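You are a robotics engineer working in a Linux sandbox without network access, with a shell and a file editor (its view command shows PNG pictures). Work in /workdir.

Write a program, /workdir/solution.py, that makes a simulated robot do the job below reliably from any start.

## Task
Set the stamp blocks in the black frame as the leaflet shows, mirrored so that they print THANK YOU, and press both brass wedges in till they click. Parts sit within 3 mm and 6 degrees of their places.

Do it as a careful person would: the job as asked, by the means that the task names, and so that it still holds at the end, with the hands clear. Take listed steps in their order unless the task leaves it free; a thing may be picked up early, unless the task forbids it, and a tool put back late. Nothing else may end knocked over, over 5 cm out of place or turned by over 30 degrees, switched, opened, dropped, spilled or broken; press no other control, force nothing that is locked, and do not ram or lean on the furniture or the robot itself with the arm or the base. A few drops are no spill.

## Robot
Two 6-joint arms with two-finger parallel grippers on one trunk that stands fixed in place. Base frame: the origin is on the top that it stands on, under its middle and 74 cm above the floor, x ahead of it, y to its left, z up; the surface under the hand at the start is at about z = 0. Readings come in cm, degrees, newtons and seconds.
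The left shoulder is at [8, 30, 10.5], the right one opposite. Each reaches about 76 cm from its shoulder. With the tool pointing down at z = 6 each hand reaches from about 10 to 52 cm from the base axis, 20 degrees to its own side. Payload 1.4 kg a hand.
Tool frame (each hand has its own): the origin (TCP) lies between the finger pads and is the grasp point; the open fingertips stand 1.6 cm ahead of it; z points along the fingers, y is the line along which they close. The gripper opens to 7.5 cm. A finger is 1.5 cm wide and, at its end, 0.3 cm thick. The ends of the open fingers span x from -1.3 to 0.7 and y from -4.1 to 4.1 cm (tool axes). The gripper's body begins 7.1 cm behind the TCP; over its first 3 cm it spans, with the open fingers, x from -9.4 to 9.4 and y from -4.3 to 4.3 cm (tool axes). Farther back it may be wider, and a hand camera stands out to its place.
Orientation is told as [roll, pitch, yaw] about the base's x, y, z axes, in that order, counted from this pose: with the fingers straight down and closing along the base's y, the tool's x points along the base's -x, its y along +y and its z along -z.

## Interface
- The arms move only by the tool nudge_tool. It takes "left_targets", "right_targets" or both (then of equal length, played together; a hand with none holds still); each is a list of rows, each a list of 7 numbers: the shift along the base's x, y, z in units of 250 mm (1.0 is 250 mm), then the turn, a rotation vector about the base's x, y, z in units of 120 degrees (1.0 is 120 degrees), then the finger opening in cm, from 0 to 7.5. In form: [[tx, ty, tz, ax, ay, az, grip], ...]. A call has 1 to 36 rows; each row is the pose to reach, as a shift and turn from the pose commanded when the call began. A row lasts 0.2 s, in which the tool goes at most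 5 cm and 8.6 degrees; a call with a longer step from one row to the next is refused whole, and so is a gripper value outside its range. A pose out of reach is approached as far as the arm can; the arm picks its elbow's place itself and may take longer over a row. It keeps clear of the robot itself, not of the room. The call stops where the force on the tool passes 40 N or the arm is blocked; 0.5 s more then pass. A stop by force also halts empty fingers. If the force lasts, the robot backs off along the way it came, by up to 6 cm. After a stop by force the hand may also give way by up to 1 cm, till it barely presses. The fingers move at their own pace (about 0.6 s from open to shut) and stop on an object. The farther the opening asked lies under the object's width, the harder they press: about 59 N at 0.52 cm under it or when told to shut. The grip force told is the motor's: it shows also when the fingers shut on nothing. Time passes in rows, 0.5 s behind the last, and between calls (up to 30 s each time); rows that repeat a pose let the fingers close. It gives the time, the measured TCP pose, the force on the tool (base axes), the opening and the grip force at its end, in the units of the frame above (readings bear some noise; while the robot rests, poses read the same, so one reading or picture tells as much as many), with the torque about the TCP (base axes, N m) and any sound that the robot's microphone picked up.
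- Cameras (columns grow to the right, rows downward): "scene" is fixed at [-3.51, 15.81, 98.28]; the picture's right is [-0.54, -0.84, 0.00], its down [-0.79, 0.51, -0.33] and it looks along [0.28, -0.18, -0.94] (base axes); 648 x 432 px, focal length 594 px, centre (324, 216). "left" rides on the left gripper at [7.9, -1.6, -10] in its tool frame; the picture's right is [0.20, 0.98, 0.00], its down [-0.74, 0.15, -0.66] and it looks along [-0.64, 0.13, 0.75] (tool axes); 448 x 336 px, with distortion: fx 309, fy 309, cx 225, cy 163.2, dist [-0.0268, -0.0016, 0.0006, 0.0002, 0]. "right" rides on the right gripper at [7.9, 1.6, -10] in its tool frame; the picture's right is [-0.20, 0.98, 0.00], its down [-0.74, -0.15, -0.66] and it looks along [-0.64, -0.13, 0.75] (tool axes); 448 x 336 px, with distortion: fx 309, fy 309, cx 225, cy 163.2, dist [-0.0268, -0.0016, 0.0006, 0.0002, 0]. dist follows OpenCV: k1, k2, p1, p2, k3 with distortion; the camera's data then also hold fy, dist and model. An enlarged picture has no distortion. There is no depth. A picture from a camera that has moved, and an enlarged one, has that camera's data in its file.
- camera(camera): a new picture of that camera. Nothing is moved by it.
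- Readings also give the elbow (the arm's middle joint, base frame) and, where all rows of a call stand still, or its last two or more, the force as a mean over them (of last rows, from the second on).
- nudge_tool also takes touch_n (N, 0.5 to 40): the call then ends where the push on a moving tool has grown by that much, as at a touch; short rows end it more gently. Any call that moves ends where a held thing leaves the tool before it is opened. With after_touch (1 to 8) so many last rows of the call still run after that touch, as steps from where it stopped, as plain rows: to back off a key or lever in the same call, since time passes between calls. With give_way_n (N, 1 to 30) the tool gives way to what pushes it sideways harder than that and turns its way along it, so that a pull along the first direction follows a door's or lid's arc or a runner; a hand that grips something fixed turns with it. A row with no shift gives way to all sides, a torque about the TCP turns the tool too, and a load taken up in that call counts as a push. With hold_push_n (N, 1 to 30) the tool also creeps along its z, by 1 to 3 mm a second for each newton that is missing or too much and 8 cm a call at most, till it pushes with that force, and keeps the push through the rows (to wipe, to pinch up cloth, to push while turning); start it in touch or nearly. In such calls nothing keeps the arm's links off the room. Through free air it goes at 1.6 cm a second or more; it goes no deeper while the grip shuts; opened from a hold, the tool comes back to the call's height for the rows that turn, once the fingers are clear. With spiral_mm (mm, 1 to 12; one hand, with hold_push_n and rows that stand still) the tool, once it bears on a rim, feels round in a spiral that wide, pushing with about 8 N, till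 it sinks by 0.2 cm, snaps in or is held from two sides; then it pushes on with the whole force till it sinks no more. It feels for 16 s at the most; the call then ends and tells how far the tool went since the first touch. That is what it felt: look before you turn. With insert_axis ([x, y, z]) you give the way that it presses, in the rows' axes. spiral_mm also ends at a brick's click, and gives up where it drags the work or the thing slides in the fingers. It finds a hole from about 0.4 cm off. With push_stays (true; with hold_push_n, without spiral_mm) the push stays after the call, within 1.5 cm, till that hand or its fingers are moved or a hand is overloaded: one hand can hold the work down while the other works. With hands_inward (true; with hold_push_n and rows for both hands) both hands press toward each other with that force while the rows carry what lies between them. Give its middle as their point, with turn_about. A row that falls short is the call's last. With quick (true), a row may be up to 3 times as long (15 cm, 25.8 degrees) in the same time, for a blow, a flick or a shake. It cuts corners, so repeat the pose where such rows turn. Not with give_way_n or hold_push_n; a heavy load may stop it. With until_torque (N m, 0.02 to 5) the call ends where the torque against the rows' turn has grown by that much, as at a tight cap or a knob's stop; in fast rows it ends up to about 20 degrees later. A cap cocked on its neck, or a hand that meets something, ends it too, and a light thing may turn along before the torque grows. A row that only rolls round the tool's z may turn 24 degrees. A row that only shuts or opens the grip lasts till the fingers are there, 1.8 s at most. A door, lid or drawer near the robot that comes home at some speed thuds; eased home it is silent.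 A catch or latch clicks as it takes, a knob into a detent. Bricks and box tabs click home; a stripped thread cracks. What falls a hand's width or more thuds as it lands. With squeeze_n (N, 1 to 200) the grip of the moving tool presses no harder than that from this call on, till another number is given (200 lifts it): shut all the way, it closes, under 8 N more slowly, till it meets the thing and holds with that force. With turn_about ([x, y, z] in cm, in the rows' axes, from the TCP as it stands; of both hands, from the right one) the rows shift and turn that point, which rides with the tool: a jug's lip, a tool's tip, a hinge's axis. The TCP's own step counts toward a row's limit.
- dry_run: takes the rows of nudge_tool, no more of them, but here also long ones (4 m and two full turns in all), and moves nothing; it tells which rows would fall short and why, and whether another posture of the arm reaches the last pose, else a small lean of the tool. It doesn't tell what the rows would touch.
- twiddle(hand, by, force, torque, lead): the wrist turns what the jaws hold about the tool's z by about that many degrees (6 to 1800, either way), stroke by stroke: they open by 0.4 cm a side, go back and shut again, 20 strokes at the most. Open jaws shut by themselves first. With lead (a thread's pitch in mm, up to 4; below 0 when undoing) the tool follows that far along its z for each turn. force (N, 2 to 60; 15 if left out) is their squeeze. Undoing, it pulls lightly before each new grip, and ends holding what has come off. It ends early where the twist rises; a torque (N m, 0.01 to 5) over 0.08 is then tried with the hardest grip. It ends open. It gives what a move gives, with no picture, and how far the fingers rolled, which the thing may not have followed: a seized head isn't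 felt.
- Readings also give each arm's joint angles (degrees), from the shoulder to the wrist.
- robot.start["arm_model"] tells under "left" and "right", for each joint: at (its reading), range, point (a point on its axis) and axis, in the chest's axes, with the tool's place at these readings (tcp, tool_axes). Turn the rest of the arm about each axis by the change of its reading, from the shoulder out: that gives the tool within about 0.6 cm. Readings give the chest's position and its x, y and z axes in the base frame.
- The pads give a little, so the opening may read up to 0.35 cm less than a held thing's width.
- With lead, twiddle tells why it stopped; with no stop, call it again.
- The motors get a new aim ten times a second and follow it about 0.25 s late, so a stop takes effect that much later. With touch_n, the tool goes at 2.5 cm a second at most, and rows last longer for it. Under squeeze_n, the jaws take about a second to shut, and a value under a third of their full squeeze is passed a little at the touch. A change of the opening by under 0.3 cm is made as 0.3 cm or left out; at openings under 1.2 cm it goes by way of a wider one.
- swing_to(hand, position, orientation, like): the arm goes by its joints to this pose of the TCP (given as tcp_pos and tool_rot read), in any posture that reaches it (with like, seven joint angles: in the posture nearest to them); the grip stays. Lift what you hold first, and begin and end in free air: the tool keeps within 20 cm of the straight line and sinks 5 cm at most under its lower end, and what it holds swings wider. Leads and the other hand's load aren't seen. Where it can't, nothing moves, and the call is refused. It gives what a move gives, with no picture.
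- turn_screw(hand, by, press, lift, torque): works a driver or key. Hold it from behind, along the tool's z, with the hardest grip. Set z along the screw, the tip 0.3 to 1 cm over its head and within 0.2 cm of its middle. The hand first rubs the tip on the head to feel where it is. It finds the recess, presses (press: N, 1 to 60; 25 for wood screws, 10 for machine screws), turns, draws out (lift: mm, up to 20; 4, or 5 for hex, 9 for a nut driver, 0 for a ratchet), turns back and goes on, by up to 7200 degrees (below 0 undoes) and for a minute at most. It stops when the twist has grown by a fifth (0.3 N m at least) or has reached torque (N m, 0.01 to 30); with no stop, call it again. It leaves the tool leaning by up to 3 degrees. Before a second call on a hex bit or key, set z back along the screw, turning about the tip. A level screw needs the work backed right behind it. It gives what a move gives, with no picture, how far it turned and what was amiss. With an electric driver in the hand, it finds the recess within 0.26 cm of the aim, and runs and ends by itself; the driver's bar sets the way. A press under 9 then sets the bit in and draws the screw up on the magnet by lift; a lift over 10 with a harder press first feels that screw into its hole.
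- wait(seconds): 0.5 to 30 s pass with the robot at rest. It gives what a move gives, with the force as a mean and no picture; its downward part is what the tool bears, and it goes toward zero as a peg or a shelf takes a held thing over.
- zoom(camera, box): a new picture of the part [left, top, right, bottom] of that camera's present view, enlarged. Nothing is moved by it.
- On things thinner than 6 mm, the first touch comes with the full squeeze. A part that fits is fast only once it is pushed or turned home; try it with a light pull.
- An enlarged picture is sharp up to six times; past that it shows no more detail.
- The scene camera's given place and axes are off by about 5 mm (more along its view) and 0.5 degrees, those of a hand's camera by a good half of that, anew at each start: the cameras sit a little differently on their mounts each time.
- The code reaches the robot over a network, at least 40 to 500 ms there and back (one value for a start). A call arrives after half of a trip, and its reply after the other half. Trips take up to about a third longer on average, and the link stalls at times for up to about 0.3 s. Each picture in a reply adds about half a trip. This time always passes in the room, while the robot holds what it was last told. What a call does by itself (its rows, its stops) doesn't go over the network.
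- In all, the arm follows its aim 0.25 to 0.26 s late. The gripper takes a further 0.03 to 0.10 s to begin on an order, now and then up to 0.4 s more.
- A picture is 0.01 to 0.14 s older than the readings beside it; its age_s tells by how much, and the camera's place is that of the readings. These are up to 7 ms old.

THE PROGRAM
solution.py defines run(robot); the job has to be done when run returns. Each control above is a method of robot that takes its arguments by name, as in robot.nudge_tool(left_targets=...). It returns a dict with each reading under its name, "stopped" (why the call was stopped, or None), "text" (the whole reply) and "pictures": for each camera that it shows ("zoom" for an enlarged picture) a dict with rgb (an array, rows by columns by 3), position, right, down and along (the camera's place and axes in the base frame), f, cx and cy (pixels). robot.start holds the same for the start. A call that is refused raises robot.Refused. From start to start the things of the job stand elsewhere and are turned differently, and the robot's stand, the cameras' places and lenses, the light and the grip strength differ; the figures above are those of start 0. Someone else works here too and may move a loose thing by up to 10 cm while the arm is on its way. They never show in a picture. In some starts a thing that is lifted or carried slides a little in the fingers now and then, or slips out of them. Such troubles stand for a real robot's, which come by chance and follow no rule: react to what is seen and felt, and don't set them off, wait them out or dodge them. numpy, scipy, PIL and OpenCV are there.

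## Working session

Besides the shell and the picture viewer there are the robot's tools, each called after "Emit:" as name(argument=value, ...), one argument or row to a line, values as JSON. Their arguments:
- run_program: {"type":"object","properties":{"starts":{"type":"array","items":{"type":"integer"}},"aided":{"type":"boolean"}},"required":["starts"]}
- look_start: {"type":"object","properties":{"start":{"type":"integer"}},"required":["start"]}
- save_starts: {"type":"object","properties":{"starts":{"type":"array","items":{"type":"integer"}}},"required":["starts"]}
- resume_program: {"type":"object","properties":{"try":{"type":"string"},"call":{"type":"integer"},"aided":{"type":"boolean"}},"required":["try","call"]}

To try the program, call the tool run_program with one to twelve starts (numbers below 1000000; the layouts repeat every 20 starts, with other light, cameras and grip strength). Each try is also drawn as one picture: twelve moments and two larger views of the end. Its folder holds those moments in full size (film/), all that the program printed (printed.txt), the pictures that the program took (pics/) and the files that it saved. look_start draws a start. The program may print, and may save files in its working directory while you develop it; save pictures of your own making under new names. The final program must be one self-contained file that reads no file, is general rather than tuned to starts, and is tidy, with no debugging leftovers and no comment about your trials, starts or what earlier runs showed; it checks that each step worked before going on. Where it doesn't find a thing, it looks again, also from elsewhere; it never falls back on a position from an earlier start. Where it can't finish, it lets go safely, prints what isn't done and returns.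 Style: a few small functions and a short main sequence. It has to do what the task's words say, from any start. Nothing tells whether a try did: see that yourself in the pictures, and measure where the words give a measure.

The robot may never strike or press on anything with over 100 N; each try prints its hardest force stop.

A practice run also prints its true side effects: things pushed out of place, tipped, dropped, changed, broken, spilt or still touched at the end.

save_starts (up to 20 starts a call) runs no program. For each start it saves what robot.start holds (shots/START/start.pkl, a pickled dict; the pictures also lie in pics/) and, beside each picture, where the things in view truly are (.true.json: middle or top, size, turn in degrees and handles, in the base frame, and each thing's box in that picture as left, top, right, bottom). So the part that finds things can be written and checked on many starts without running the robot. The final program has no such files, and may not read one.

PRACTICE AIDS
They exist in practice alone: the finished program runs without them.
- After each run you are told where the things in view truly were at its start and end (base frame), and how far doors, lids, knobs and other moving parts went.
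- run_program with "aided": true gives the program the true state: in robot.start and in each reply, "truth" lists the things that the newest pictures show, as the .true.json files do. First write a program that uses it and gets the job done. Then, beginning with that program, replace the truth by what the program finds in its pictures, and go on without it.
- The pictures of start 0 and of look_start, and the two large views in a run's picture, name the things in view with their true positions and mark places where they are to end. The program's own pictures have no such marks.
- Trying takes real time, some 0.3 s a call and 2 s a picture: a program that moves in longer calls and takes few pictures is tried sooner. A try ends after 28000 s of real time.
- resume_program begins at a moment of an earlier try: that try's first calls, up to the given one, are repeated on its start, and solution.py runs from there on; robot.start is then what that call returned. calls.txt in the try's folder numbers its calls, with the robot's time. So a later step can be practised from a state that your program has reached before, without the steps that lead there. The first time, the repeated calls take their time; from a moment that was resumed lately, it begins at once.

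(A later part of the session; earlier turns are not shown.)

Emit:
run_program(
  starts=[0,1,3,4,5,6,7,8,9,10,11,12],
  aided=true,
)

```text
start 0: the program ran to its end; ended at 1482 s after 687 calls; force stops 0; side effects: none; picture: runs/017_start0/film.png
truly, at the start (base frame, cm): letter block middle [36.7, -5.6, 1.9], turned -54.0 degrees; letter block middle [34.1, 2.4, 1.9], turned -87.0 degrees; letter block middle [43.3, -20.1, 1.3], turned 151.0 degrees; letter block middle [18.1, -0.9, 1.9], turned 25.0 degrees; letter block middle [21.8, 18.0, 1.9], turned -170.0 degrees; flower block middle [27.5, -24.1, 1.9], turned 175.0 degrees; letter block middle [33.0, 9.8, 1.9], turned 106.0 degrees; letter block middle [34.0, -23.9, 1.9], turned -107.0 degrees; letter block middle [18.5, 4.7, 1.9], turned 103.0 degrees; heart block middle [12.7, -16.4, 0.8], turned -3.0 degrees; brass wedge middle [18.1, 13.7, 1.3], turned 66.0 degrees; brass wedge middle [28.5, 22.5, 1.3], turned 24.0 degrees; leaflet middle [55.8, 7.2, 13.3], turned -97.0 degrees; craft mat middle [27.5, -1.0, 0.3], turned -90.0 degrees; stamp frame middle [26.0, -1.0, 1.7], turned -90.0 degrees
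truly, at the end (base frame, cm): letter block middle [28.0, 2.9, 2.9], turned -90.0 degrees; letter block middle [28.0, 1.3, 2.9], turned -90.0 degrees; letter block middle [28.0, -0.3, 2.9], turned -90.0 degrees; letter block middle [28.1, -1.9, 2.9], turned -90.0 degrees; letter block middle [28.1, -3.5, 2.9], turned -90.0 degrees; flower block middle [23.8, 3.0, 2.9], turned -90.0 degrees; letter block middle [23.8, 1.4, 2.9], turned -90.0 degrees; letter block middle [23.8, -0.2, 2.9], turned -90.0 degrees; letter block middle [23.8, -1.9, 2.9], turned -90.0 degrees; heart block middle [23.7, -3.5, 2.9], turned -90.0 degrees; brass wedge middle [28.0, -5.1, 2.8], turned -90.0 degrees; brass wedge middle [23.7, -5.1, 2.8], turned -90.0 degrees; stamp frame middle [25.9, -1.0, 1.7], turned -90.0 degrees; craft mat middle [27.5, -1.0, 0.3], turned -90.0 degrees; leaflet middle [55.8, 7.2, 13.3], turned -97.0 degrees
heart: the hand was stopped

start 1: the program ran to its end; ended at 1231 s after 628 calls; force stops 0; side effects: none; picture: runs/017_start1/film.png
truly, at the start (base frame, cm): letter block middle [39.6, 6.2, 1.9], turned 109.0 degrees; letter block middle [39.7, -19.7, 1.9], turned 135.0 degrees; letter block middle [46.0, 15.8, 1.3], turned 139.0 degrees; letter block middle [26.3, 20.5, 1.9], turned -53.0 degrees; letter block middle [31.8, 21.9, 1.9], turned 94.0 degrees; flower block middle [22.5, 14.0, 1.9], turned 8.0 degrees; letter block middle [42.0, -4.8, 1.9], turned 131.0 degrees; letter block middle [40.1, -24.3, 1.9], turned 131.0 degrees; letter block middle [31.6, 8.5, 1.9], turned 92.0 degrees; heart block middle [34.3, -20.6, 1.9], turned 125.0 degrees; brass wedge middle [45.4, 22.5, 1.0], turned -13.0 degrees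; brass wedge middle [29.2, 14.9, 1.3], turned 54.0 degrees; stamp frame middle [31.0, -1.0, 1.7], turned -90.0 degrees; craft mat middle [32.5, -1.0, 0.3], turned -90.0 degrees; leaflet middle [61.4, -5.1, 13.3], turned -99.0 degrees
truly, at the end (base frame, cm): letter block middle [33.0, 2.9, 2.9], turned -90.0 degrees; letter block middle [33.0, 1.3, 2.9], turned -90.0 degrees; letter block middle [33.0, -0.3, 2.9], turned -90.0 degrees; letter block middle [33.0, -1.9, 2.9], turned -90.0 degrees; letter block middle [33.0, -3.5, 2.9], turned -90.0 degrees; flower block middle [28.7, 2.9, 2.9], turned -90.0 degrees; letter block middle [28.7, 1.3, 2.9], turned -90.0 degrees; letter block middle [28.7, -0.3, 2.9], turned -90.0 degrees; letter block middle [28.7, -1.9, 2.9], turned -90.0 degrees; heart block middle [28.7, -3.5, 2.9], turned -90.0 degrees; brass wedge middle [33.0, -5.1, 2.8], turned -90.0 degrees; brass wedge middle [28.7, -5.1, 2.8], turned -90.0 degrees; stamp frame middle [30.9, -1.0, 1.7], turned -90.0 degrees; craft mat middle [32.5, -1.0, 0.3], turned -90.0 degrees
A: the part is not where it was
wedge: the fingers did not close on the part

start 3: the program ran to its end; ended at 1389 s after 633 calls; force stops 2, the hardest at 40 N; side effects: none; picture: runs/017_start3/film.png
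truly, at the start (base frame, cm): letter block middle [37.2, 8.7, 1.9], turned -63.0 degrees; letter block middle [35.0, -1.0, 1.9], turned 116.0 degrees; letter block middle [38.5, 23.9, 1.9], turned -89.0 degrees; letter block middle [18.0, -6.0, 1.9], turned 35.0 degrees; letter block middle [33.9, 26.9, 1.9], turned 22.0 degrees; flower block middle [25.9, -13.7, 1.9], turned 106.0 degrees; letter block middle [32.9, -7.7, 1.9], turned -47.0 degrees; letter block middle [23.8, -4.8, 1.9], turned 10.0 degrees; heart block middle [22.2, -12.8, 1.9], turned 97.0 degrees; brass wedge middle [16.9, 15.9, 1.3], turned 99.0 degrees; brass wedge middle [20.2, 12.5, 1.3], turned -88.0 degrees; leaflet middle [58.4, 8.3, 13.3], turned -79.0 degrees; craft mat middle [27.5, 4.0, 0.3], turned -90.0 degrees; stamp frame middle [26.0, 4.0, 1.7], turned -90.0 degrees
truly, at the end (base frame, cm): letter block middle [28.1, 8.1, 2.9], turned -90.0 degrees; letter block middle [28.1, 6.5, 2.9], turned -90.0 degrees; letter block middle [28.1, 4.9, 2.9], turned -90.0 degrees; letter block middle [28.1, 3.3, 2.9], turned -90.0 degrees; letter block middle [28.1, 1.7, 2.9], turned -90.0 degrees; flower block middle [23.8, 8.2, 2.9], turned 90.0 degrees; letter block middle [23.8, 6.6, 2.9], turned -90.0 degrees; letter block middle [23.8, 5.0, 2.9], turned -90.0 degrees; letter block middle [23.8, 3.4, 2.9], turned -90.0 degrees; heart block middle [23.8, 1.8, 2.9], turned -90.0 degrees; brass wedge middle [23.8, 0.1, 2.8], turned -90.0 degrees; brass wedge middle [28.1, 0.1, 2.8], turned -92.0 degrees; stamp frame middle [25.9, 4.2, 1.7], turned -90.0 degrees; craft mat middle [27.5, 4.1, 0.3], turned -90.0 degrees; leaflet middle [58.4, 8.3, 13.3], turned -79.0 degrees
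wedge: the hand was stopped
wedge: something holds the hand up
Y: the fingers did not close on the part
wedge: the hand was stopped

start 4: the program ran to its end; ended at 1292 s after 720 calls; force stops 1, the hardest at 41 N; side effects: none; picture: runs/017_start4/film.png
truly, at the start (base frame, cm): letter block middle [41.2, -13.1, 1.9], turned 42.0 degrees; letter block middle [47.2, -13.0, 1.0], turned 80.0 degrees; letter block middle [42.5, 8.7, 1.9], turned 45.0 degrees; letter block middle [27.1, 10.9, 1.9], turned 62.0 degrees; letter block middle [23.4, -2.5, 1.9], turned -93.0 degrees; flower block middle [25.9, 4.1, 1.9], turned -41.0 degrees; letter block middle [47.9, 4.0, 1.3], turned -53.0 degrees; letter block middle [26.4, -20.5, 1.9], turned -141.0 degrees; letter block middle [40.2, -32.2, 1.0], turned 168.0 degrees; heart block middle [32.9, 4.9, 1.9], turned -153.0 degrees; brass wedge middle [21.9, 8.3, 1.3], turned -13.0 degrees; brass wedge middle [39.4, 19.2, 0.9], turned 30.0 degrees; stamp frame middle [31.0, -6.0, 1.7], turned -90.0 degrees; craft mat middle [32.5, -6.0, 0.3], turned -90.0 degrees; leaflet middle [63.7, -1.9, 13.3], turned -88.0 degrees
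truly, at the end (base frame, cm): letter block middle [33.1, -1.9, 2.9], turned -90.0 degrees; letter block middle [33.1, -3.5, 2.9], turned -90.0 degrees; letter block middle [33.1, -5.1, 2.9], turned -90.0 degrees; letter block middle [33.1, -6.7, 2.9], turned -90.0 degrees; letter block middle [33.1, -8.4, 2.9], turned -91.0 degrees; flower block middle [28.8, -1.9, 2.9], turned 90.0 degrees; letter block middle [28.8, -3.5, 2.9], turned -90.0 degrees; letter block middle [28.8, -5.1, 2.9], turned -90.0 degrees; letter block middle [28.7, -6.7, 2.9], turned -90.0 degrees; heart block middle [28.7, -8.3, 2.9], turned -90.0 degrees; brass wedge middle [28.8, -9.9, 2.8], turned -89.0 degrees; brass wedge middle [33.1, -9.9, 2.8], turned -91.0 degrees; stamp frame middle [30.9, -5.8, 1.7], turned -90.0 degrees; craft mat middle [32.5, -6.0, 0.3], turned -90.0 degrees
wedge: the hand was stopped

start 5: the program ran to its end; ended at 1075 s after 623 calls; force stops 0; side effects: none; picture: runs/017_start5/film.png
truly, at the start (base frame, cm): letter block middle [41.6, -18.6, 1.3], turned 87.0 degrees; letter block middle [38.6, -4.2, 1.9], turned 6.0 degrees; letter block middle [35.5, 1.9, 1.9], turned 166.0 degrees; letter block middle [18.8, -8.8, 1.9], turned -99.0 degrees; letter block middle [36.3, 20.1, 1.0], turned -19.0 degrees; flower block middle [15.6, 10.9, 1.9], turned 103.0 degrees; letter block middle [34.3, -2.0, 1.9], turned 129.0 degrees; letter block middle [28.2, 10.5, 1.9], turned 130.0 degrees; letter block middle [26.4, -24.4, 1.9], turned 110.0 degrees; heart block middle [38.2, -28.8, 1.9], turned 77.0 degrees; brass wedge middle [16.3, 5.5, 1.3], turned -144.0 degrees; brass wedge middle [26.0, 18.5, 1.1], turned 112.0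 degrees; leaflet middle [56.6, -6.0, 13.3], turned -94.0 degrees; craft mat middle [27.5, -6.0, 0.3], turned -90.0 degrees; stamp frame middle [26.0, -6.0, 1.7], turned -90.0 degrees
truly, at the end (base frame, cm): letter block middle [28.0, -2.0, 2.9], turned -90.0 degrees; letter block middle [28.0, -3.6, 2.9], turned -90.0 degrees; letter block middle [28.0, -5.2, 2.9], turned -90.0 degrees; letter block middle [28.0, -6.8, 2.9], turned -90.0 degrees; letter block middle [28.0, -8.4, 2.9], turned -90.0 degrees; flower block middle [23.7, -2.0, 2.9], turned 90.0 degrees; letter block middle [23.7, -3.6, 2.9], turned -90.0 degrees; letter block middle [23.7, -5.2, 2.9], turned -90.0 degrees; letter block middle [23.7, -6.8, 2.9], turned -90.0 degrees; heart block middle [23.7, -8.4, 2.9], turned -90.0 degrees; brass wedge middle [28.0, -10.0, 2.8], turned -90.0 degrees; brass wedge middle [23.7, -10.0, 2.8], turned -90.0 degrees; stamp frame middle [25.9, -5.9, 1.7], turned -90.0 degrees; craft mat middle [27.5, -6.0, 0.3], turned -90.0 degrees
wedge: the part has slipped out of the fingers

start 6: the program ran to its end; ended at 2047 s after 822 calls; force stops 2, the hardest at 42 N; side effects: none; picture: runs/017_start6/film.png
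truly, at the start (base frame, cm): letter block middle [37.4, -12.0, 1.3], turned -106.0 degrees; letter block middle [32.2, 10.4, 1.9], turned 139.0 degrees; letter block middle [30.3, -2.6, 1.9], turned -24.0 degrees; letter block middle [20.3, 18.4, 1.9], turned 122.0 degrees; letter block middle [15.7, 22.7, 1.9], turned -129.0 degrees; flower block middle [7.9, -18.2, 1.0], turned 97.0 degrees; letter block middle [27.0, 7.8, 1.9], turned -102.0 degrees; letter block middle [16.7, -10.0, 1.9], turned -51.0 degrees; letter block middle [21.5, -24.1, 1.9], turned 169.0 degrees; heart block middle [31.9, -26.6, 0.8], turned 135.0 degrees; brass wedge middle [11.4, 20.1, 1.3], turned -142.0 degrees; brass wedge middle [15.0, 11.7, 1.3], turned -45.0 degrees; leaflet middle [52.8, -2.9, 13.3], turned -98.0 degrees; craft mat middle [22.5, -1.0, 0.3], turned -90.0 degrees; stamp frame middle [21.0, -1.0, 1.7], turned -90.0 degrees
truly, at the end (base frame, cm): letter block middle [23.1, 3.0, 2.9], turned -89.0 degrees; letter block middle [23.2, 1.4, 2.9], turned -89.0 degrees; letter block middle [23.2, -0.2, 2.9], turned -89.0 degrees; letter block middle [23.2, -1.8, 2.9], turned -89.0 degrees; letter block middle [23.2, -3.4, 2.9], turned -89.0 degrees; flower block middle [7.9, -18.2, 1.0], turned 97.0 degrees; letter block middle [27.0, 7.8, 1.9], turned -102.0 degrees; letter block middle [16.7, -10.0, 1.9], turned -51.0 degrees; letter block middle [21.5, -24.1, 1.9], turned 168.0 degrees; heart block middle [31.9, -26.6, 0.8], turned 135.0 degrees; brass wedge middle [23.2, -5.0, 2.8], turned -89.0 degrees; brass wedge middle [15.0, 11.7, 1.3], turned -44.0 degrees; stamp frame middle [21.0, -0.9, 1.7], turned -90.0 degrees; craft mat middle [22.5, -1.0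, 0.3], turned -90.0 degrees
wedge: the hand was stopped
wedge: the hand was stopped
wedge: something holds the hand up
wedge: the hand was stopped
wedge: something holds the hand up
flower: the hand was stopped
flower: the hand was stopped
flower: the hand was stopped
flower: the hand was stopped
flower: the hand was stopped
flower: the hand was stopped
flower: the hand was stopped
flower: the hand was stopped
flower: the hand was stopped
flower: the hand was stopped
flower: the hand was stopped
flower: the hand was stopped
Not done: flower, U, O, Y, heart, wedge (the flower could not be set)

start 7: the program did not end by itself; ended at 796 s after 449 calls; force stops 0; side effects: none; picture: runs/017_start7/film.png
truly, at the start (base frame, cm): letter block middle [46.9, -18.5, 1.3], turned 177.0 degrees; letter block middle [41.4, -15.2, 1.9], turned -136.0 degrees; letter block middle [42.9, 6.6, 1.9], turned 43.0 degrees; letter block middle [20.9, 18.5, 1.9], turned 156.0 degrees; letter block middle [32.8, 21.8, 1.9], turned -125.0 degrees; flower block middle [29.8, 14.3, 1.9], turned 69.0 degrees; letter block middle [40.1, 14.4, 1.9], turned -81.0 degrees; letter block middle [39.7, -26.3, 1.5], turned 10.0 degrees; letter block middle [27.1, 9.6, 1.9], turned 87.0 degrees; heart block middle [31.5, -9.7, 1.9], turned 2.0 degrees; brass wedge middle [44.5, 21.4, 1.3], turned -1.0 degrees; brass wedge middle [24.9, 21.3, 1.3], turned -145.0 degrees; leaflet middle [60.1, -7.8, 13.3], turned -87.0 degrees; stamp frame middle [31.0, -1.0, 1.7], turned -90.0 degrees; craft mat middle [32.5, -1.0, 0.3], turned -90.0 degrees
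truly, at the end (base frame, cm): letter block middle [33.1, 3.0, 2.9], turned -90.0 degrees; letter block middle [33.2, 1.4, 2.9], turned -90.0 degrees; letter block middle [33.1, -0.2, 2.9], turned -90.0 degrees; letter block middle [33.3, -2.0, 3.2], turned -90.0 degrees; letter block middle [32.8, 21.8, 1.9], turned -125.0 degrees; flower block middle [29.8, 14.3, 1.9], turned 69.0 degrees; letter block middle [40.1, 14.4, 1.9], turned -81.0 degrees; letter block middle [39.7, -26.3, 1.5], turned 10.0 degrees; letter block middle [27.1, 9.6, 1.9], turned 87.0 degrees; heart block middle [31.5, -9.7, 1.9], turned 2.0 degrees; brass wedge middle [44.5, 21.4, 1.3], turned -1.0 degrees; brass wedge middle [24.9, 21.3, 1.3], turned -145.0 degrees; stamp frame middle [31.0, -1.0, 1.7], turned -90.0 degrees; craft mat middle [32.5, -1.0, 0.3], turned -90.0 degrees
A: the part is not where it was
H: the part does not sit in its slot
H: the part is not where it was
H: it was not found
H: it was not found
H: it was not found
H: it was not found
H: it was not found
H: it was not found
H: it was not found

start 8: the program ran to its end; ended at 1055 s after 539 calls; force stops 0; side effects: none; picture: runs/017_start8/film.png
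truly, at the start (base frame, cm): letter block middle [34.1, -9.0, 1.9], turned -162.0 degrees; letter block middle [36.8, -16.3, 1.9], turned 163.0 degrees; letter block middle [37.5, -20.0, 1.9], turned 86.0 degrees; letter block middle [29.1, 14.1, 1.9], turned -17.0 degrees; letter block middle [23.1, 14.2, 1.9], turned -87.0 degrees; flower block middle [25.2, -10.6, 1.9], turned -27.0 degrees; letter block middle [36.0, 14.6, 1.9], turned 62.0 degrees; letter block middle [18.6, -6.8, 1.9], turned -44.0 degrees; letter block middle [31.6, -26.6, 0.8], turned 141.0 degrees; heart block middle [27.1, 9.0, 1.9], turned -61.0 degrees; brass wedge middle [14.6, 10.5, 1.0], turned 180.0 degrees; leaflet middle [55.6, -10.7, 13.3], turned -78.0 degrees; craft mat middle [27.5, -1.0, 0.3], turned -90.0 degrees; stamp frame middle [26.0, -1.0, 1.7], turned -90.0 degrees
truly, at the end (base frame, cm): letter block middle [28.1, 3.0, 2.9], turned -90.0 degrees; letter block middle [28.1, 1.4, 2.9], turned -90.0 degrees; letter block middle [28.1, -0.2, 2.9], turned -90.0 degrees; letter block middle [28.1, -1.8, 2.9], turned -90.0 degrees; letter block middle [28.0, -3.4, 2.9], turned -90.0 degrees; flower block middle [23.8, 3.0, 2.9], turned -90.0 degrees; letter block middle [23.8, 1.4, 2.9], turned -90.0 degrees; letter block middle [23.8, -0.2, 2.9], turned -90.0 degrees; letter block middle [23.8, -1.8, 2.9], turned -90.0 degrees; heart block middle [23.8, -3.4, 2.9], turned -90.0 degrees; brass wedge middle [23.8, -5.0, 2.8], turned -90.0 degrees; brass wedge middle [28.1, -5.0, 2.8], turned -90.0 degrees; stamp frame middle [25.9, -0.9, 1.7], turned -90.0 degrees; craft mat middle [27.5, -1.0, 0.3], turned -90.0 degrees; leaflet middle [55.6, -10.7, 13.3], turned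 -78.0 degrees
wedge: the part has slipped out of the fingers

start 9: the program ran to its end; ended at 1087 s after 595 calls; force stops 0; side effects: none; picture: runs/017_start9/film.png
truly, at the start (base frame, cm): letter block middle [45.4, 22.3, 1.3], turned -3.0 degrees; letter block middle [38.7, -0.3, 1.9], turned -179.0 degrees; letter block middle [46.1, -4.5, 1.0], turned 111.0 degrees; letter block middle [25.3, 13.3, 1.9], turned 171.0 degrees; letter block middle [21.3, 25.2, 1.9], turned 76.0 degrees; flower block middle [36.7, -18.8, 1.9], turned -52.0 degrees; letter block middle [41.8, 3.7, 1.9], turned -57.0 degrees; letter block middle [30.2, 16.5, 1.9], turned 62.0 degrees; letter block middle [26.3, -11.1, 1.9], turned -30.0 degrees; brass wedge middle [23.4, 2.6, 1.3], turned 109.0 degrees; brass wedge middle [26.7, 29.4, 0.8], turned 74.0 degrees; craft mat middle [32.5, 4.0, 0.3], turned -90.0 degrees; stamp frame middle [31.0, 4.0, 1.7], turned -90.0 degrees; leaflet middle [61.5, -2.8, 13.3], turned -99.0 degrees
truly, at the end (base frame, cm): letter block middle [33.1, 8.0, 2.9], turned -90.0 degrees; letter block middle [33.0, 6.4, 2.9], turned -90.0 degrees; letter block middle [33.0, 4.8, 2.9], turned -90.0 degrees; letter block middle [33.0, 3.2, 2.9], turned -90.0 degrees; letter block middle [33.0, 1.6, 2.9], turned -90.0 degrees; flower block middle [28.8, 8.0, 2.9], turned 90.0 degrees; letter block middle [28.7, 6.4, 2.9], turned -90.0 degrees; letter block middle [28.7, 4.8, 2.9], turned -90.0 degrees; letter block middle [28.7, 3.2, 2.9], turned -90.0 degrees; heart block middle [28.7, 1.6, 2.9], turned -90.0 degrees; brass wedge middle [28.7, 0.0, 2.8], turned -90.0 degrees; brass wedge middle [33.0, -0.1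, 2.8], turned -91.0 degrees; stamp frame middle [30.9, 4.0, 1.7], turned -90.0 degrees; craft mat middle [32.5, 4.0, 0.3], turned -90.0 degrees

start 10: the program ran to its end; ended at 1244 s after 650 calls; force stops 0; side effects: none; picture: runs/017_start10/film.png
truly, at the start (base frame, cm): letter block middle [41.4, 9.8, 1.3], turned -45.0 degrees; letter block middle [37.6, -19.5, 1.9], turned 94.0 degrees; letter block middle [38.3, -9.2, 1.9], turned 6.0 degrees; letter block middle [23.8, 9.9, 1.9], turned -19.0 degrees; letter block middle [23.4, 18.9, 1.9], turned 116.0 degrees; flower block middle [13.7, -18.2, 0.8], turned 130.0 degrees; letter block middle [35.3, -0.1, 1.9], turned 179.0 degrees; letter block middle [34.7, -23.2, 1.9], turned 26.0 degrees; letter block middle [25.7, -27.8, 0.8], turned 83.0 degrees; heart block middle [18.8, -3.3, 1.9], turned 9.0 degrees; brass wedge middle [14.9, 22.3, 1.1], turned -151.0 degrees; brass wedge middle [28.2, 11.6, 1.3], turned -33.0 degrees; leaflet middle [55.3, -2.4, 13.3], turned -93.0 degrees; craft mat middle [27.5, -1.0, 0.3], turned -90.0 degrees; stamp frame middle [26.0, -1.0, 1.7], turned -90.0 degrees
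truly, at the end (base frame, cm): letter block middle [28.0, 2.9, 2.9], turned -90.0 degrees; letter block middle [28.0, 1.3, 2.9], turned -90.0 degrees; letter block middle [28.0, -0.3, 2.9], turned -90.0 degrees; letter block middle [28.0, -1.9, 2.9], turned -90.0 degrees; letter block middle [28.0, -3.5, 2.9], turned -90.0 degrees; flower block middle [23.7, 2.9, 2.9], turned -90.0 degrees; letter block middle [23.8, 1.3, 2.9], turned -90.0 degrees; letter block middle [23.8, -0.3, 2.9], turned -90.0 degrees; letter block middle [23.8, -1.9, 2.9], turned -90.0 degrees; heart block middle [23.8, -3.5, 2.9], turned -90.0 degrees; brass wedge middle [28.1, -5.1, 2.8], turned -89.0 degrees; brass wedge middle [23.8, -5.1, 2.8], turned -90.0 degrees; stamp frame middle [25.9, -1.0, 1.7], turned -90.0 degrees; craft mat middle [27.5, -1.0, 0.3], turned -90.0 degrees

start 11: the program ran to its end; ended at 1222 s after 657 calls; force stops 0; side effects: none; picture: runs/017_start11/film.png
truly, at the start (base frame, cm): letter block middle [31.1, -27.8, 1.9], turned -116.0 degrees; letter block middle [34.0, -14.7, 1.9], turned 87.0 degrees; letter block middle [33.2, -22.0, 1.9], turned 125.0 degrees; letter block middle [18.5, -3.5, 1.9], turned -157.0 degrees; letter block middle [13.6, 11.0, 0.8], turned -108.0 degrees; flower block middle [22.1, -20.5, 1.9], turned 93.0 degrees; letter block middle [38.6, -12.2, 1.9], turned 142.0 degrees; letter block middle [13.5, -23.9, 1.0], turned 70.0 degrees; letter block middle [16.8, -29.3, 1.9], turned 110.0 degrees; heart block middle [27.3, -26.7, 1.9], turned -1.0 degrees; brass wedge middle [23.4, -27.1, 1.3], turned 160.0 degrees; brass wedge middle [35.1, 13.4, 1.1], turned 90.0 degrees; craft mat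 middle [27.5, -11.0, 0.3], turned -90.0 degrees; stamp frame middle [26.0, -11.0, 1.7], turned -90.0 degrees; leaflet middle [56.7, -1.4, 13.3], turned -74.0 degrees
truly, at the end (base frame, cm): letter block middle [28.1, -7.1, 2.9], turned -90.0 degrees; letter block middle [28.1, -8.7, 2.9], turned -90.0 degrees; letter block middle [28.1, -10.3, 2.9], turned -90.0 degrees; letter block middle [28.1, -11.9, 2.9], turned -90.0 degrees; letter block middle [28.0, -13.5, 2.9], turned -90.0 degrees; flower block middle [23.7, -7.0, 2.9], turned 90.0 degrees; letter block middle [23.7, -8.6, 2.9], turned -90.0 degrees; letter block middle [23.7, -10.2, 2.9], turned -90.0 degrees; letter block middle [23.7, -11.8, 2.9], turned -90.0 degrees; heart block middle [23.7, -13.4, 2.9], turned -90.0 degrees; brass wedge middle [23.7, -15.1, 2.8], turned -91.0 degrees; brass wedge middle [28.0, -15.1, 2.8], turned -90.0 degrees; stamp frame middle [25.9, -11.0, 1.7], turned -90.0 degrees; craft mat middle [27.5, -11.0, 0.3], turned -90.0 degrees
T: the part is not where it was
T: the hand was stopped
Y: the hand was stopped
Y: the hand was stopped
Y: the hand was stopped
Y: the hand was stopped

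start 12: the program ran to its end; ended at 1499 s after 782 calls; force stops 0; side effects: none; picture: runs/017_start12/film.png
truly, at the start (base frame, cm): letter block middle [40.5, -19.0, 1.9], turned -41.0 degrees; letter block middle [46.8, 9.4, 1.0], turned 84.0 degrees; letter block middle [43.6, -2.3, 1.9], turned 101.0 degrees; letter block middle [24.2, 26.2, 0.8], turned 17.0 degrees; letter block middle [28.8, 21.3, 1.9], turned -166.0 degrees; flower block middle [41.7, -23.8, 1.9], turned 108.0 degrees; letter block middle [38.8, 0.6, 1.9], turned -146.0 degrees; letter block middle [22.5, -11.0, 1.9], turned 96.0 degrees; letter block middle [18.7, 13.1, 1.0], turned -88.0 degrees; heart block middle [31.1, -10.4, 1.9], turned 9.0 degrees; brass wedge middle [26.1, -16.7, 1.3], turned 84.0 degrees; brass wedge middle [29.7, 11.6, 1.3], turned -177.0 degrees; stamp frame middle [31.0, -1.0, 1.7], turned -90.0 degrees; craft mat middle [32.5, -1.0, 0.3], turned -90.0 degrees; leaflet middle [63.0, -5.7, 13.3], turned -100.0 degrees
truly, at the end (base frame, cm): letter block middle [33.1, 3.0, 2.9], turned -90.0 degrees; letter block middle [33.1, 1.4, 2.9], turned -90.0 degrees; letter block middle [33.1, -0.2, 2.9], turned -90.0 degrees; letter block middle [33.1, -1.8, 2.9], turned -90.0 degrees; letter block middle [33.0, -3.4, 2.9], turned -90.0 degrees; flower block middle [28.8, 3.0, 2.9], turned -90.0 degrees; letter block middle [28.8, 1.4, 2.9], turned -90.0 degrees; letter block middle [28.7, -0.2, 2.9], turned -90.0 degrees; letter block middle [28.8, -1.8, 2.9], turned -90.0 degrees; heart block middle [28.7, -3.4, 2.9], turned -90.0 degrees; brass wedge middle [33.1, -5.0, 2.8], turned -89.0 degrees; brass wedge middle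 [28.8, -5.0, 2.8], turned -90.0 degrees; stamp frame middle [30.9, -0.9, 1.7], turned -90.0 degrees; craft mat middle [32.5, -1.0, 0.3], turned -90.0 degrees
K: something holds the hand up
```

```bash
cd /workdir && cp -r dev/src dev/src_v3
cat runs/017_start*/dbg.txt | grep TRIAL | awk '{print $4,$5,$6,$7,$8,$9,$10,$11,$12,$13,$14}' > /tmp/trials.txt; wc -l /tmp/trials.txt; awk '$8==0' /tmp/trials.txt; python3 - <<'E'
import numpy as np
R=[l.split() for l in open('/tmp/trials.txt')]
for w in '01':
    A=np.array([[float(x) for x in r[2:]] for r in R if r[0]==w])
    print('wedge' if w=='1' else 'block',len(A),A[:,5].mean())
    for j,n in enumerate(['roll','fy','fz','off','fx']):
        print(' ',n,[(v,int((A[:,j]==v).sum()),round(A[A[:,j]==v,5].mean(),2),round(A[A[:,j]==v,6].mean(),2),round(A[(A[:,j]==v)&(A[:,7]>0),7].mean(),3)) for v in np.unique(A[:,j])])
    print(np.percentile(A[:,6],[0,5,50,95,100]))
E
```

```text
302 /tmp/trials.txt
0 right 8 1.5 1.0 -0.15 1.0 0 0.87 0.02 0.05
1 right 8 1.5 1.5 -0.15 0.5 0 0.83 0.05 0.10
0 right 4 1.0 1.5 -0.15 1.0 0 0.91 0.02 0.06
1 right 8 0.5 1.0 0.15 0.5 0 0.89 0.06 -0.18
0 left 4 0.5 1.5 -0.15 2.0 0 0.96 0.02 -0.02
0 left 11 0.5 1.5 0.15 0.5 0 1.02 0.01 0.03
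0 left 11 0.5 1.5 0.15 1.0 0 0.99 0.03 0.03
block 218 0.9770642201834863
  roll [(np.float64(4.0), 24, np.float64(0.92), np.float64(0.07), np.float64(0.014)), (np.float64(8.0), 164, np.float64(0.99), np.float64(0.03), np.float64(0.023)), (np.float64(11.0), 30, np.float64(0.93), np.float64(0.08), np.float64(0.02))]
  fy [(np.float64(0.5), 40, np.float64(0.92), np.float64(0.08), np.float64(0.02)), (np.float64(1.0), 139, np.float64(0.99), np.float64(0.04), np.float64(0.018)), (np.float64(1.5), 39, np.float64(0.97), np.float64(0.04), np.float64(0.022))]
  fz [(np.float64(0.5), 37, np.float64(1.0), np.float64(0.02), np.float64(0.017)), (np.float64(1.0), 141, np.float64(0.99), np.float64(0.03), np.float64(0.019)), (np.float64(1.5), 40, np.float64(0.9), np.float64(0.1), np.float64(0.024))]
  off [(np.float64(-0.15), 32, np.float64(0.91), np.float64(0.09), np.float64(0.02)), (np.float64(0.0), 146, np.float64(1.0), np.float64(0.03), np.float64(0.017)), (np.float64(0.15), 40, np.float64(0.95), np.float64(0.06), np.float64(0.022))]
  fx [(np.float64(0.5), 34, np.float64(0.97), np.float64(0.05), np.float64(0.019)), (np.float64(1.0), 148, np.float64(0.98), np.float64(0.04), np.float64(0.016)), (np.float64(2.0), 36, np.float64(0.97), np.float64(0.05), np.float64(0.025))]
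[-0.34 -0.1   0.02  0.17  1.02]
wedge 84 0.9761904761904762
  roll [(np.float64(4.0), 11, np.float64(1.0), np.float64(0.09), np.float64(0.026)), (np.float64(8.0), 52, np.float64(0.96), np.float64(0.08), np.float64(0.039)), (np.float64(11.0), 21, np.float64(1.0), np.float64(0.03), np.float64(0.038))]
  fy [(np.float64(0.5), 12, np.float64(0.92), np.float64(0.09), np.float64(0.034)), (np.float64(1.0), 46, np.float64(1.0), np.float64(0.06), np.float64(0.026)), (np.float64(1.5), 26, np.float64(0.96), np.float64(0.07), np.float64(0.047))]
  fz [(np.float64(0.5), 24, np.float64(1.0), np.float64(0.07), np.float64(0.037)), (np.float64(1.0), 41, np.float64(0.98), np.float64(0.07), np.float64(0.039)), (np.float64(1.5), 19, np.float64(0.95), np.float64(0.06), np.float64(0.031))]
  off [(np.float64(-0.15), 19, np.float64(0.95), np.float64(0.09), np.float64(0.037)), (np.float64(0.0), 44, np.float64(1.0), np.float64(0.05), np.float64(0.034)), (np.float64(0.15), 21, np.float64(0.95), np.float64(0.11), np.float64(0.038))]
  fx [(np.float64(0.5), 24, np.float64(0.92), np.float64(0.1), np.float64(0.038)), (np.float64(1.0), 35, np.float64(1.0), np.float64(0.06), np.float64(0.029)), (np.float64(2.0), 25, np.float64(1.0), np.float64(0.06), np.float64(0.038))]
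[-0.11  -0.08   0.055  0.204  0.89 ]
```

```bash
cd /workdir && grep -h -B1 -A0 "STOPPED\|TROUBLE" runs/017_start{0,1,3,4,5,8,11,12}/dbg.txt | cut -c1-260; grep -h TEXT runs/017_start*/dbg.txt | cut -c12- | sed 's/^ *//' | sed 's/[0-9.]\+/N/g' | sort | uniq -c | sort -rn | head -30
```

```text
 490   975     TEXT right hand out of reach, approached as far as the arm can: row 16 (row 16: the arm would meet the robot's body; short by 0.3 cm and 1.0 degrees)
 490   975     TROUBLE in nudge the hand was stopped
--
 152   273     measure known m -0.34 sh 1.00 [46.84 16.32  1.2 ] err [-0.18 -6.09  0.13] yaw 0/-14.0 tilt 89/69
 152   273     TROUBLE in take the part is not where it was
--
 273   507     reach 1 [-0.02 -0.03  0.02  0.07 -0.32 -0.17]
 275   509     TROUBLE in take the fingers did not close on the part
--
 295   633    tip [-0.65 -0.26  0.06] F [ 1.7  1.1 32.7] 3 
 296   635    STOPPED stopped in row 3 (left hand): the force on the tool passed its limit at 40 N (the readings are from after the stop); the commanded pose is now the measured one
 296   635    TROUBLE in nudge the hand was stopped
 296   635   press
 300   642     TROUBLE in reach something holds the hand up
--
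 427   921     reach 4 [-0.12  0.08  0.2   0.15 -0.11 -0.34]
 429   924     TROUBLE in take the fingers did not close on the part
--
 619  1358    tip [-0.77 -0.16  0.2 ] F [ 3.6  1.9 33.9] 3 
 620  1359    STOPPED stopped in row 2 (left hand): the force on the tool passed its limit at 40 N (the readings are from after the stop); the commanded pose is now the measured one
 620  1359    TROUBLE in nudge the hand was stopped
--
 450   814    tip [ 0.16 -0.42  0.31] F [-0.1 -1.1 32.2] 3 
 451   815    STOPPED stopped in row 3 (right hand): the force on the tool passed its limit at 41 N (the readings are from after the stop); the commanded pose is now the measured one
 451   815    TEXT heard: snap
 451   815    TROUBLE in nudge the hand was stopped
--
 532   895     reach 3 [ 0.09  0.02  0.04  0.17 -0.31  0.31]
 534   898      STOPPED stopped in row 6 (left hand): the held thing left the tool; the commanded pose is now the measured one
 534   898      TROUBLE in nudge the part has slipped out of the fingers
--
 226   419     see_load [1.31 1.31 1.19] change [-0.05 -0.13 -0.09 -0.1   0.11  0.24] err [-0.02  0.01  0.01] yaw 6/39.0 tilt 90/90
 227   422      STOPPED stopped in row 6 (left hand): the held thing left the tool; the commanded pose is now the measured one
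 227   422      TROUBLE in nudge the part has slipped out of the fingers
--
 203   352     measure known m -0.12 sh 1.00 [12.65 10.67  0.8 ] err [ 9.09 -3.35  0.2 ] yaw 0/132.0 tilt 90/90
 203   352     TROUBLE in take the part is not where it was
--
 228   402     TEXT right hand out of reach, approached as far as the arm can: row 12 (row 12: the arm would meet the robot's body; short by 0.8 cm and 2.0 degrees)
 228   402     TROUBLE in nudge the hand was stopped
--
 503   930     TEXT right hand out of reach, approached as far as the arm can: row 10 (row 10: the arm would meet the robot's body; short by 0.4 cm and 5.0 degrees)
 503   930     TROUBLE in nudge the hand was stopped
--
 504   933     TEXT right hand out of reach, approached as far as the arm can: row 9 (row 9: the arm would meet the robot's body; short by 0.4 cm and 3.0 degrees)
 504   933     TROUBLE in nudge the hand was stopped
--
 506   943     TEXT right hand out of reach, approached as far as the arm can: row 17 (row 17: the arm would meet the robot's body; short by 0.3 cm and 2.0 degrees)
 506   943     TROUBLE in nudge the hand was stopped
--
 508   954     TEXT right hand out of reach, approached as far as the arm can: row 18 (row 18: the arm would meet the robot's body; short by 1.0 cm and 3.0 degrees)
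 508   954     TROUBLE in nudge the hand was stopped
--
  77   139     grip left lean 37 pad [-0.48 -0.    0.88] axis 1 [-57.  51.  55.  36.   8.  13.]
  84   149      TROUBLE in reach something holds the hand up
     21 TEXT heard: snap
     19 TEXT right hand out of reach, approached as far as the arm can: row N (row N: the arm would meet the robot's body; short by N cm and N degrees)
      6 TEXT the right forearm leant on something, up to N N
```

```bash
cd /workdir && grep -n "leant" runs/017_start*/dbg.txt | cut -c1-200; sed -n '/==== advance flower/,$p' runs/017_start6/dbg.txt | cut -c1-230 | head -60
```

```text
runs/017_start5/dbg.txt:214: 278   450      TEXT the right forearm leant on something, up to 9 N
runs/017_start5/dbg.txt:215: 279   450      TEXT the right forearm leant on something, up to 4 N
runs/017_start5/dbg.txt:216: 281   452      TEXT the right forearm leant on something, up to 4 N
runs/017_start5/dbg.txt:217: 282   454      TEXT the right forearm leant on something, up to 13 N
runs/017_start5/dbg.txt:218: 283   455      TEXT the right forearm leant on something, up to 7 N
runs/017_start6/dbg.txt:215: 273   561      TEXT the right forearm leant on something, up to 6 N
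 355   743  ==== advance flower cpu 62
 355   743    examine None? [  8.4  -18.64   1.  ] up[-0. -1.  0.] ev[ 0.    0.   -1.57 -1.77]
 359   752     measure known m 2.04 sh 1.00 None? [  8.42 -18.6    1.  ] up[-0. -1. -0.] ev[ 0.    0.   -2.1  -2.43] err [ 0.02 -0.04  0.  ] yaw 97/97.0 tilt 90/90
 362   760     measure known m 2.33 sh 1.00 None? [  8.41 -18.66   1.  ] up[ 0. -1.  0.] ev[ 0.    0.   -3.46 -4.03] err [ 0.01 -0.1   0.  ] yaw 97/97.0 tilt 90/90
 365   766     measure known m 2.11 sh 1.00 None? [  8.45 -18.61   1.  ] up[-0. -1.  0.] ev[ 0.    0.   -4.72 -5.39] err [ 0.05 -0.04  0.  ] yaw 97/97.0 tilt 90/90
 365   766    examine None? [ 32.41 -26.69   0.8 ] up[-1. -0.  0.] ev[0. 0. 0. 0.]
 368   775     measure known m 2.42 sh 1.00 heart [ 32.37 -26.66   0.8 ] up[-1.  0. -0.] ev[2.1  1.41 0.   0.  ] err [0.06 0.18 0.  ] yaw 21/135.0 tilt 90/90
 368   775    survey
 371   780     measure new m 0.45 sh 0.52 [19.43 -5.05  1.4 ] err [1.85 3.82 1.35] yaw 65/-51.0 tilt 90/0
 388   826     measure new m 0.35 sh 1.00 [19.57 -6.85  1.4 ] err [1.62 3.74 1.69] yaw 91/-51.0 tilt 90/0
 389   826     measure new m -0.16 sh 1.00 [  8.34 -31.63   1.4 ] err [  0.13 -12.26   0.3 ] yaw 79/97.0 tilt 0/90
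 397   851     measure new m -0.59 sh 1.00 [ 6.32 29.76  1.4 ] err [-8.48 18.06 -0.1 ] yaw 71/-44.0 tilt 0/90
 415   903    examine None? [  8.45 -18.61   1.  ] up[-0. -1.  0.] ev[ 0.    0.   -4.72 -5.39]
 419   915     measure known m 1.55 sh 1.00 None? [  8.4 -18.6   1. ] up[-0. -1. -0.] ev[ 0.    0.   -4.25 -4.85] err [ 0.   -0.03 -0.  ] yaw 97/97.0 tilt 90/90
 422   922     measure known m 2.00 sh 1.00 flower [  8.37 -18.61   1.  ] up[-0. -1.  0.] ev[ 1.49  1.48 -3.83 -4.36] err [-0.03 -0.04  0.  ] yaw 97/97.0 tilt 90/90
 422   922    take flower [  8.37 -18.61   1.  ] up[-0. -1.  0.] ev[ 1.49  1.48 -3.83 -4.36]
 422   922     grip right lean -30 pad [-0.   -0.68 -0.65] axis 0 [ 40.   7. 134.  69.  14. -24.]
 425   930     measure new m -0.41 sh 0.80 [  9.06 -31.52   1.4 ] err [  0.71 -12.31  -0.  ] yaw -2/97.0 tilt 90/90
 426   930     measure known m 1.60 sh 1.00 flower [  8.35 -18.61   1.  ] up[-0. -1. -0.] ev[ 1.34  1.33 -3.44 -3.93] err [-0.05 -0.05 -0.  ] yaw 97/97.0 tilt 90/90
 426   930     grip right lean -30 pad [ 0.   -0.68 -0.65] axis 0 [ 40.   7. 134.  69.  14. -24.]
 428   940      TEXT right hand out of reach, approached as far as the arm can: row 1 (row 1: the arm would meet the robot's body; short by 0.3 cm and 0.0 degrees)
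 428   940      TROUBLE in nudge the hand was stopped
 428   940    examine flower [  8.35 -18.61   1.  ] up[-0. -1. -0.] ev[ 1.34  1.33 -3.44 -3.93]
 428   940    take flower [  8.35 -18.61   1.  ] up[-0. -1. -0.] ev[ 1.34  1.33 -3.44 -3.93]
 428   940     grip right lean -30 pad [ 0.   -0.68 -0.65] axis 0 [ 40.   7. 134.  69.  14. -24.]
 431   944     measure known m 1.68 sh 1.00 flower [  8.38 -18.61   1.  ] up[-0. -1. -0.] ev[ 1.2   1.2  -3.1  -3.54] err [-0.02 -0.05 -0.  ] yaw 97/97.0 tilt 90/90
 431   944     grip right lean -30 pad [-0.   -0.68 -0.65] axis 0 [ 39.   7. 134.  69.  14. -24.]
 433   953      TEXT right hand out of reach, approached as far as the arm can: row 1 (row 1: the arm would meet the robot's body; short by 0.4 cm and 1.0 degrees)
 433   953      TROUBLE in nudge the hand was stopped
 433   953    examine flower [  8.38 -18.61   1.  ] up[-0. -1. -0.] ev[ 1.2   1.2  -3.1  -3.54]
 433   953    take flower [  8.38 -18.61   1.  ] up[-0. -1. -0.] ev[ 1.2   1.2  -3.1  -3.54]
 433   953     grip right lean -30 pad [-0.   -0.68 -0.65] axis 0 [ 39.   7. 134.  69.  14. -24.]
 436   957     measure known m 1.64 sh 1.00 None? [  8.4  -18.62   1.  ] up[-0. -1. -0.] ev[ 1.08  1.08 -2.79 -3.18] err [-0.   -0.05 -0.  ] yaw 97/97.0 tilt 90/90
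 436   957     grip right lean -30 pad [ 0.   -0.68 -0.65] axis 0 [ 39.   7. 134.  69.  14. -24.]
 438   966      TEXT right hand out of reach, approached as far as the arm can: row 1 (row 1: the arm would meet the robot's body; short by 0.4 cm and 1.0 degrees)
 438   966      TROUBLE in nudge the hand was stopped
 438   966    examine None? [  8.4  -18.62   1.  ] up[-0. -1. -0.] ev[ 1.08  1.08 -2.79 -3.18]
 441   972     measure known m 2.17 sh 1.00 None? [  8.4  -18.64   1.  ] up[ 0. -1.  0.] ev[ 0.97  0.97 -3.27 -3.94] err [ 0.   -0.07  0.  ] yaw 97/97.0 tilt 90/90
 444   982     measure known m 0.72 sh 1.00 None? [  8.32 -18.56   1.  ] up[ 0. -1.  0.] ev[ 0.88  0.88 -2.95 -3.55] err [-0.08  0.01 -0.  ] yaw 97/97.0 tilt 90/90
 447   989     measure known m 2.01 sh 1.00 None? [  8.38 -18.64   1.  ] up[ 0. -1.  0.] ev[ 0.79  0.79 -3.11 -3.99] err [-0.02 -0.08 -0.  ] yaw 97/97.0 tilt 90/90
 447   989    survey
 452   998     measure new m -0.41 sh 1.00 [ 35.66 -15.38   1.4 ] err [ 3.44 11.31  0.74] yaw 6/135.0 tilt 89/90
 491  1102    examine None? [  8.38 -18.64   1.  ] up[ 0. -1.  0.] ev[ 0.79  0.79 -3.11 -3.99]
 495  1113     measure known m 2.26 sh 1.00 None? [  8.46 -18.61   1.  ] up[-0. -1.  0.] ev[ 0.71  0.71 -4.28 -5.37] err [ 0.06 -0.05  0.  ] yaw 97/97.0 tilt 90/90
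 498  1118     measure known m 1.99 sh 1.00 None? [  8.41 -18.61   1.  ] up[-0. -1.  0.] ev[ 0.64  0.64 -4.64 -5.84] err [ 0.01 -0.05  0.  ] yaw 96/97.0 tilt 90/90
 501  1125     measure known m 1.54 sh 1.00 None? [  8.41 -18.62   1.  ] up[-0. -1. -0.] ev[ 0.58  0.57 -5.29 -6.61] err [ 0.01 -0.06  0.  ] yaw 97/97.0 tilt 90/90
 501  1125    take None? [  8.41 -18.62   1.  ] up[-0. -1. -0.] ev[ 0.58  0.57 -5.29 -6.61]
 501  1125     grip right lean -30 pad [-0.   -0.68 -0.65] axis 0 [ 39.   7. 134.  70.  14. -24.]
 504  1134     measure new m -0.70 sh 0.85 [  9.16 -31.85   1.4 ] err [  0.69 -12.57   0.  ] yaw -1/97.0 tilt 90/90
 505  1134     measure known m 1.55 sh 1.00 None? [  8.37 -18.61   1.  ] up[-0. -1. -0.] ev[ 0.52  0.52 -4.76 -5.95] err [-0.03 -0.04 -0.  ] yaw 97/97.0 tilt 90/90
 505  1134     grip right lean -30 pad [-0.   -0.68 -0.65] axis 0 [ 40.   7. 134.  69.  14. -24.]
 507  1144      TEXT right hand out of reach, approached as far as the arm can: row 1 (row 1: the arm would meet the robot's body; short by 0.5 cm and 0.0 degrees)
 507  1144      TROUBLE in nudge the hand was stopped
 507  1144    examine None? [  8.37 -18.61   1.  ] up[-0. -1. -0.] ev[ 0.52  0.52 -4.76 -5.95]
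 510  1150     measure known m 1.87 sh 1.00 None? [  8.33 -18.61   1.  ] up[-0. -1. -0.] ev[ 0.47  0.47 -4.29 -5.35] err [-0.07 -0.05 -0.  ] yaw 97/97.0 tilt 90/90
 513  1158     measure known m 2.29 sh 1.00 None? [  8.39 -18.68   1.  ] up[ 0. -1.  0.] ev[ 0.42  0.42 -5.39 -6.56] err [-0.01 -0.11  0.  ] yaw 97/97.0 tilt 90/90
 519  1181     measure known m 2.20 sh 1.00 None? [  8.39 -18.62   1.  ] up[-0. -1.  0.] ev[ 0.38  0.38 -6.56 -7.79] err [-0.01 -0.06  0.  ] yaw 97/97.0 tilt 90/90
 519  1181    survey
 534  1224     measure new m -0.41 sh 1.00 [ 1.45 29.2   1.4 ] err [-12.89  17.59  -0.1 ] yaw 177/-44.0 tilt 0/90
 542  1251     measure new m -0.36 sh 1.00 [ 2.46 36.93  1.4 ] err [-13.45  25.86  -0.3 ] yaw 177/-44.0 tilt 90/90
```

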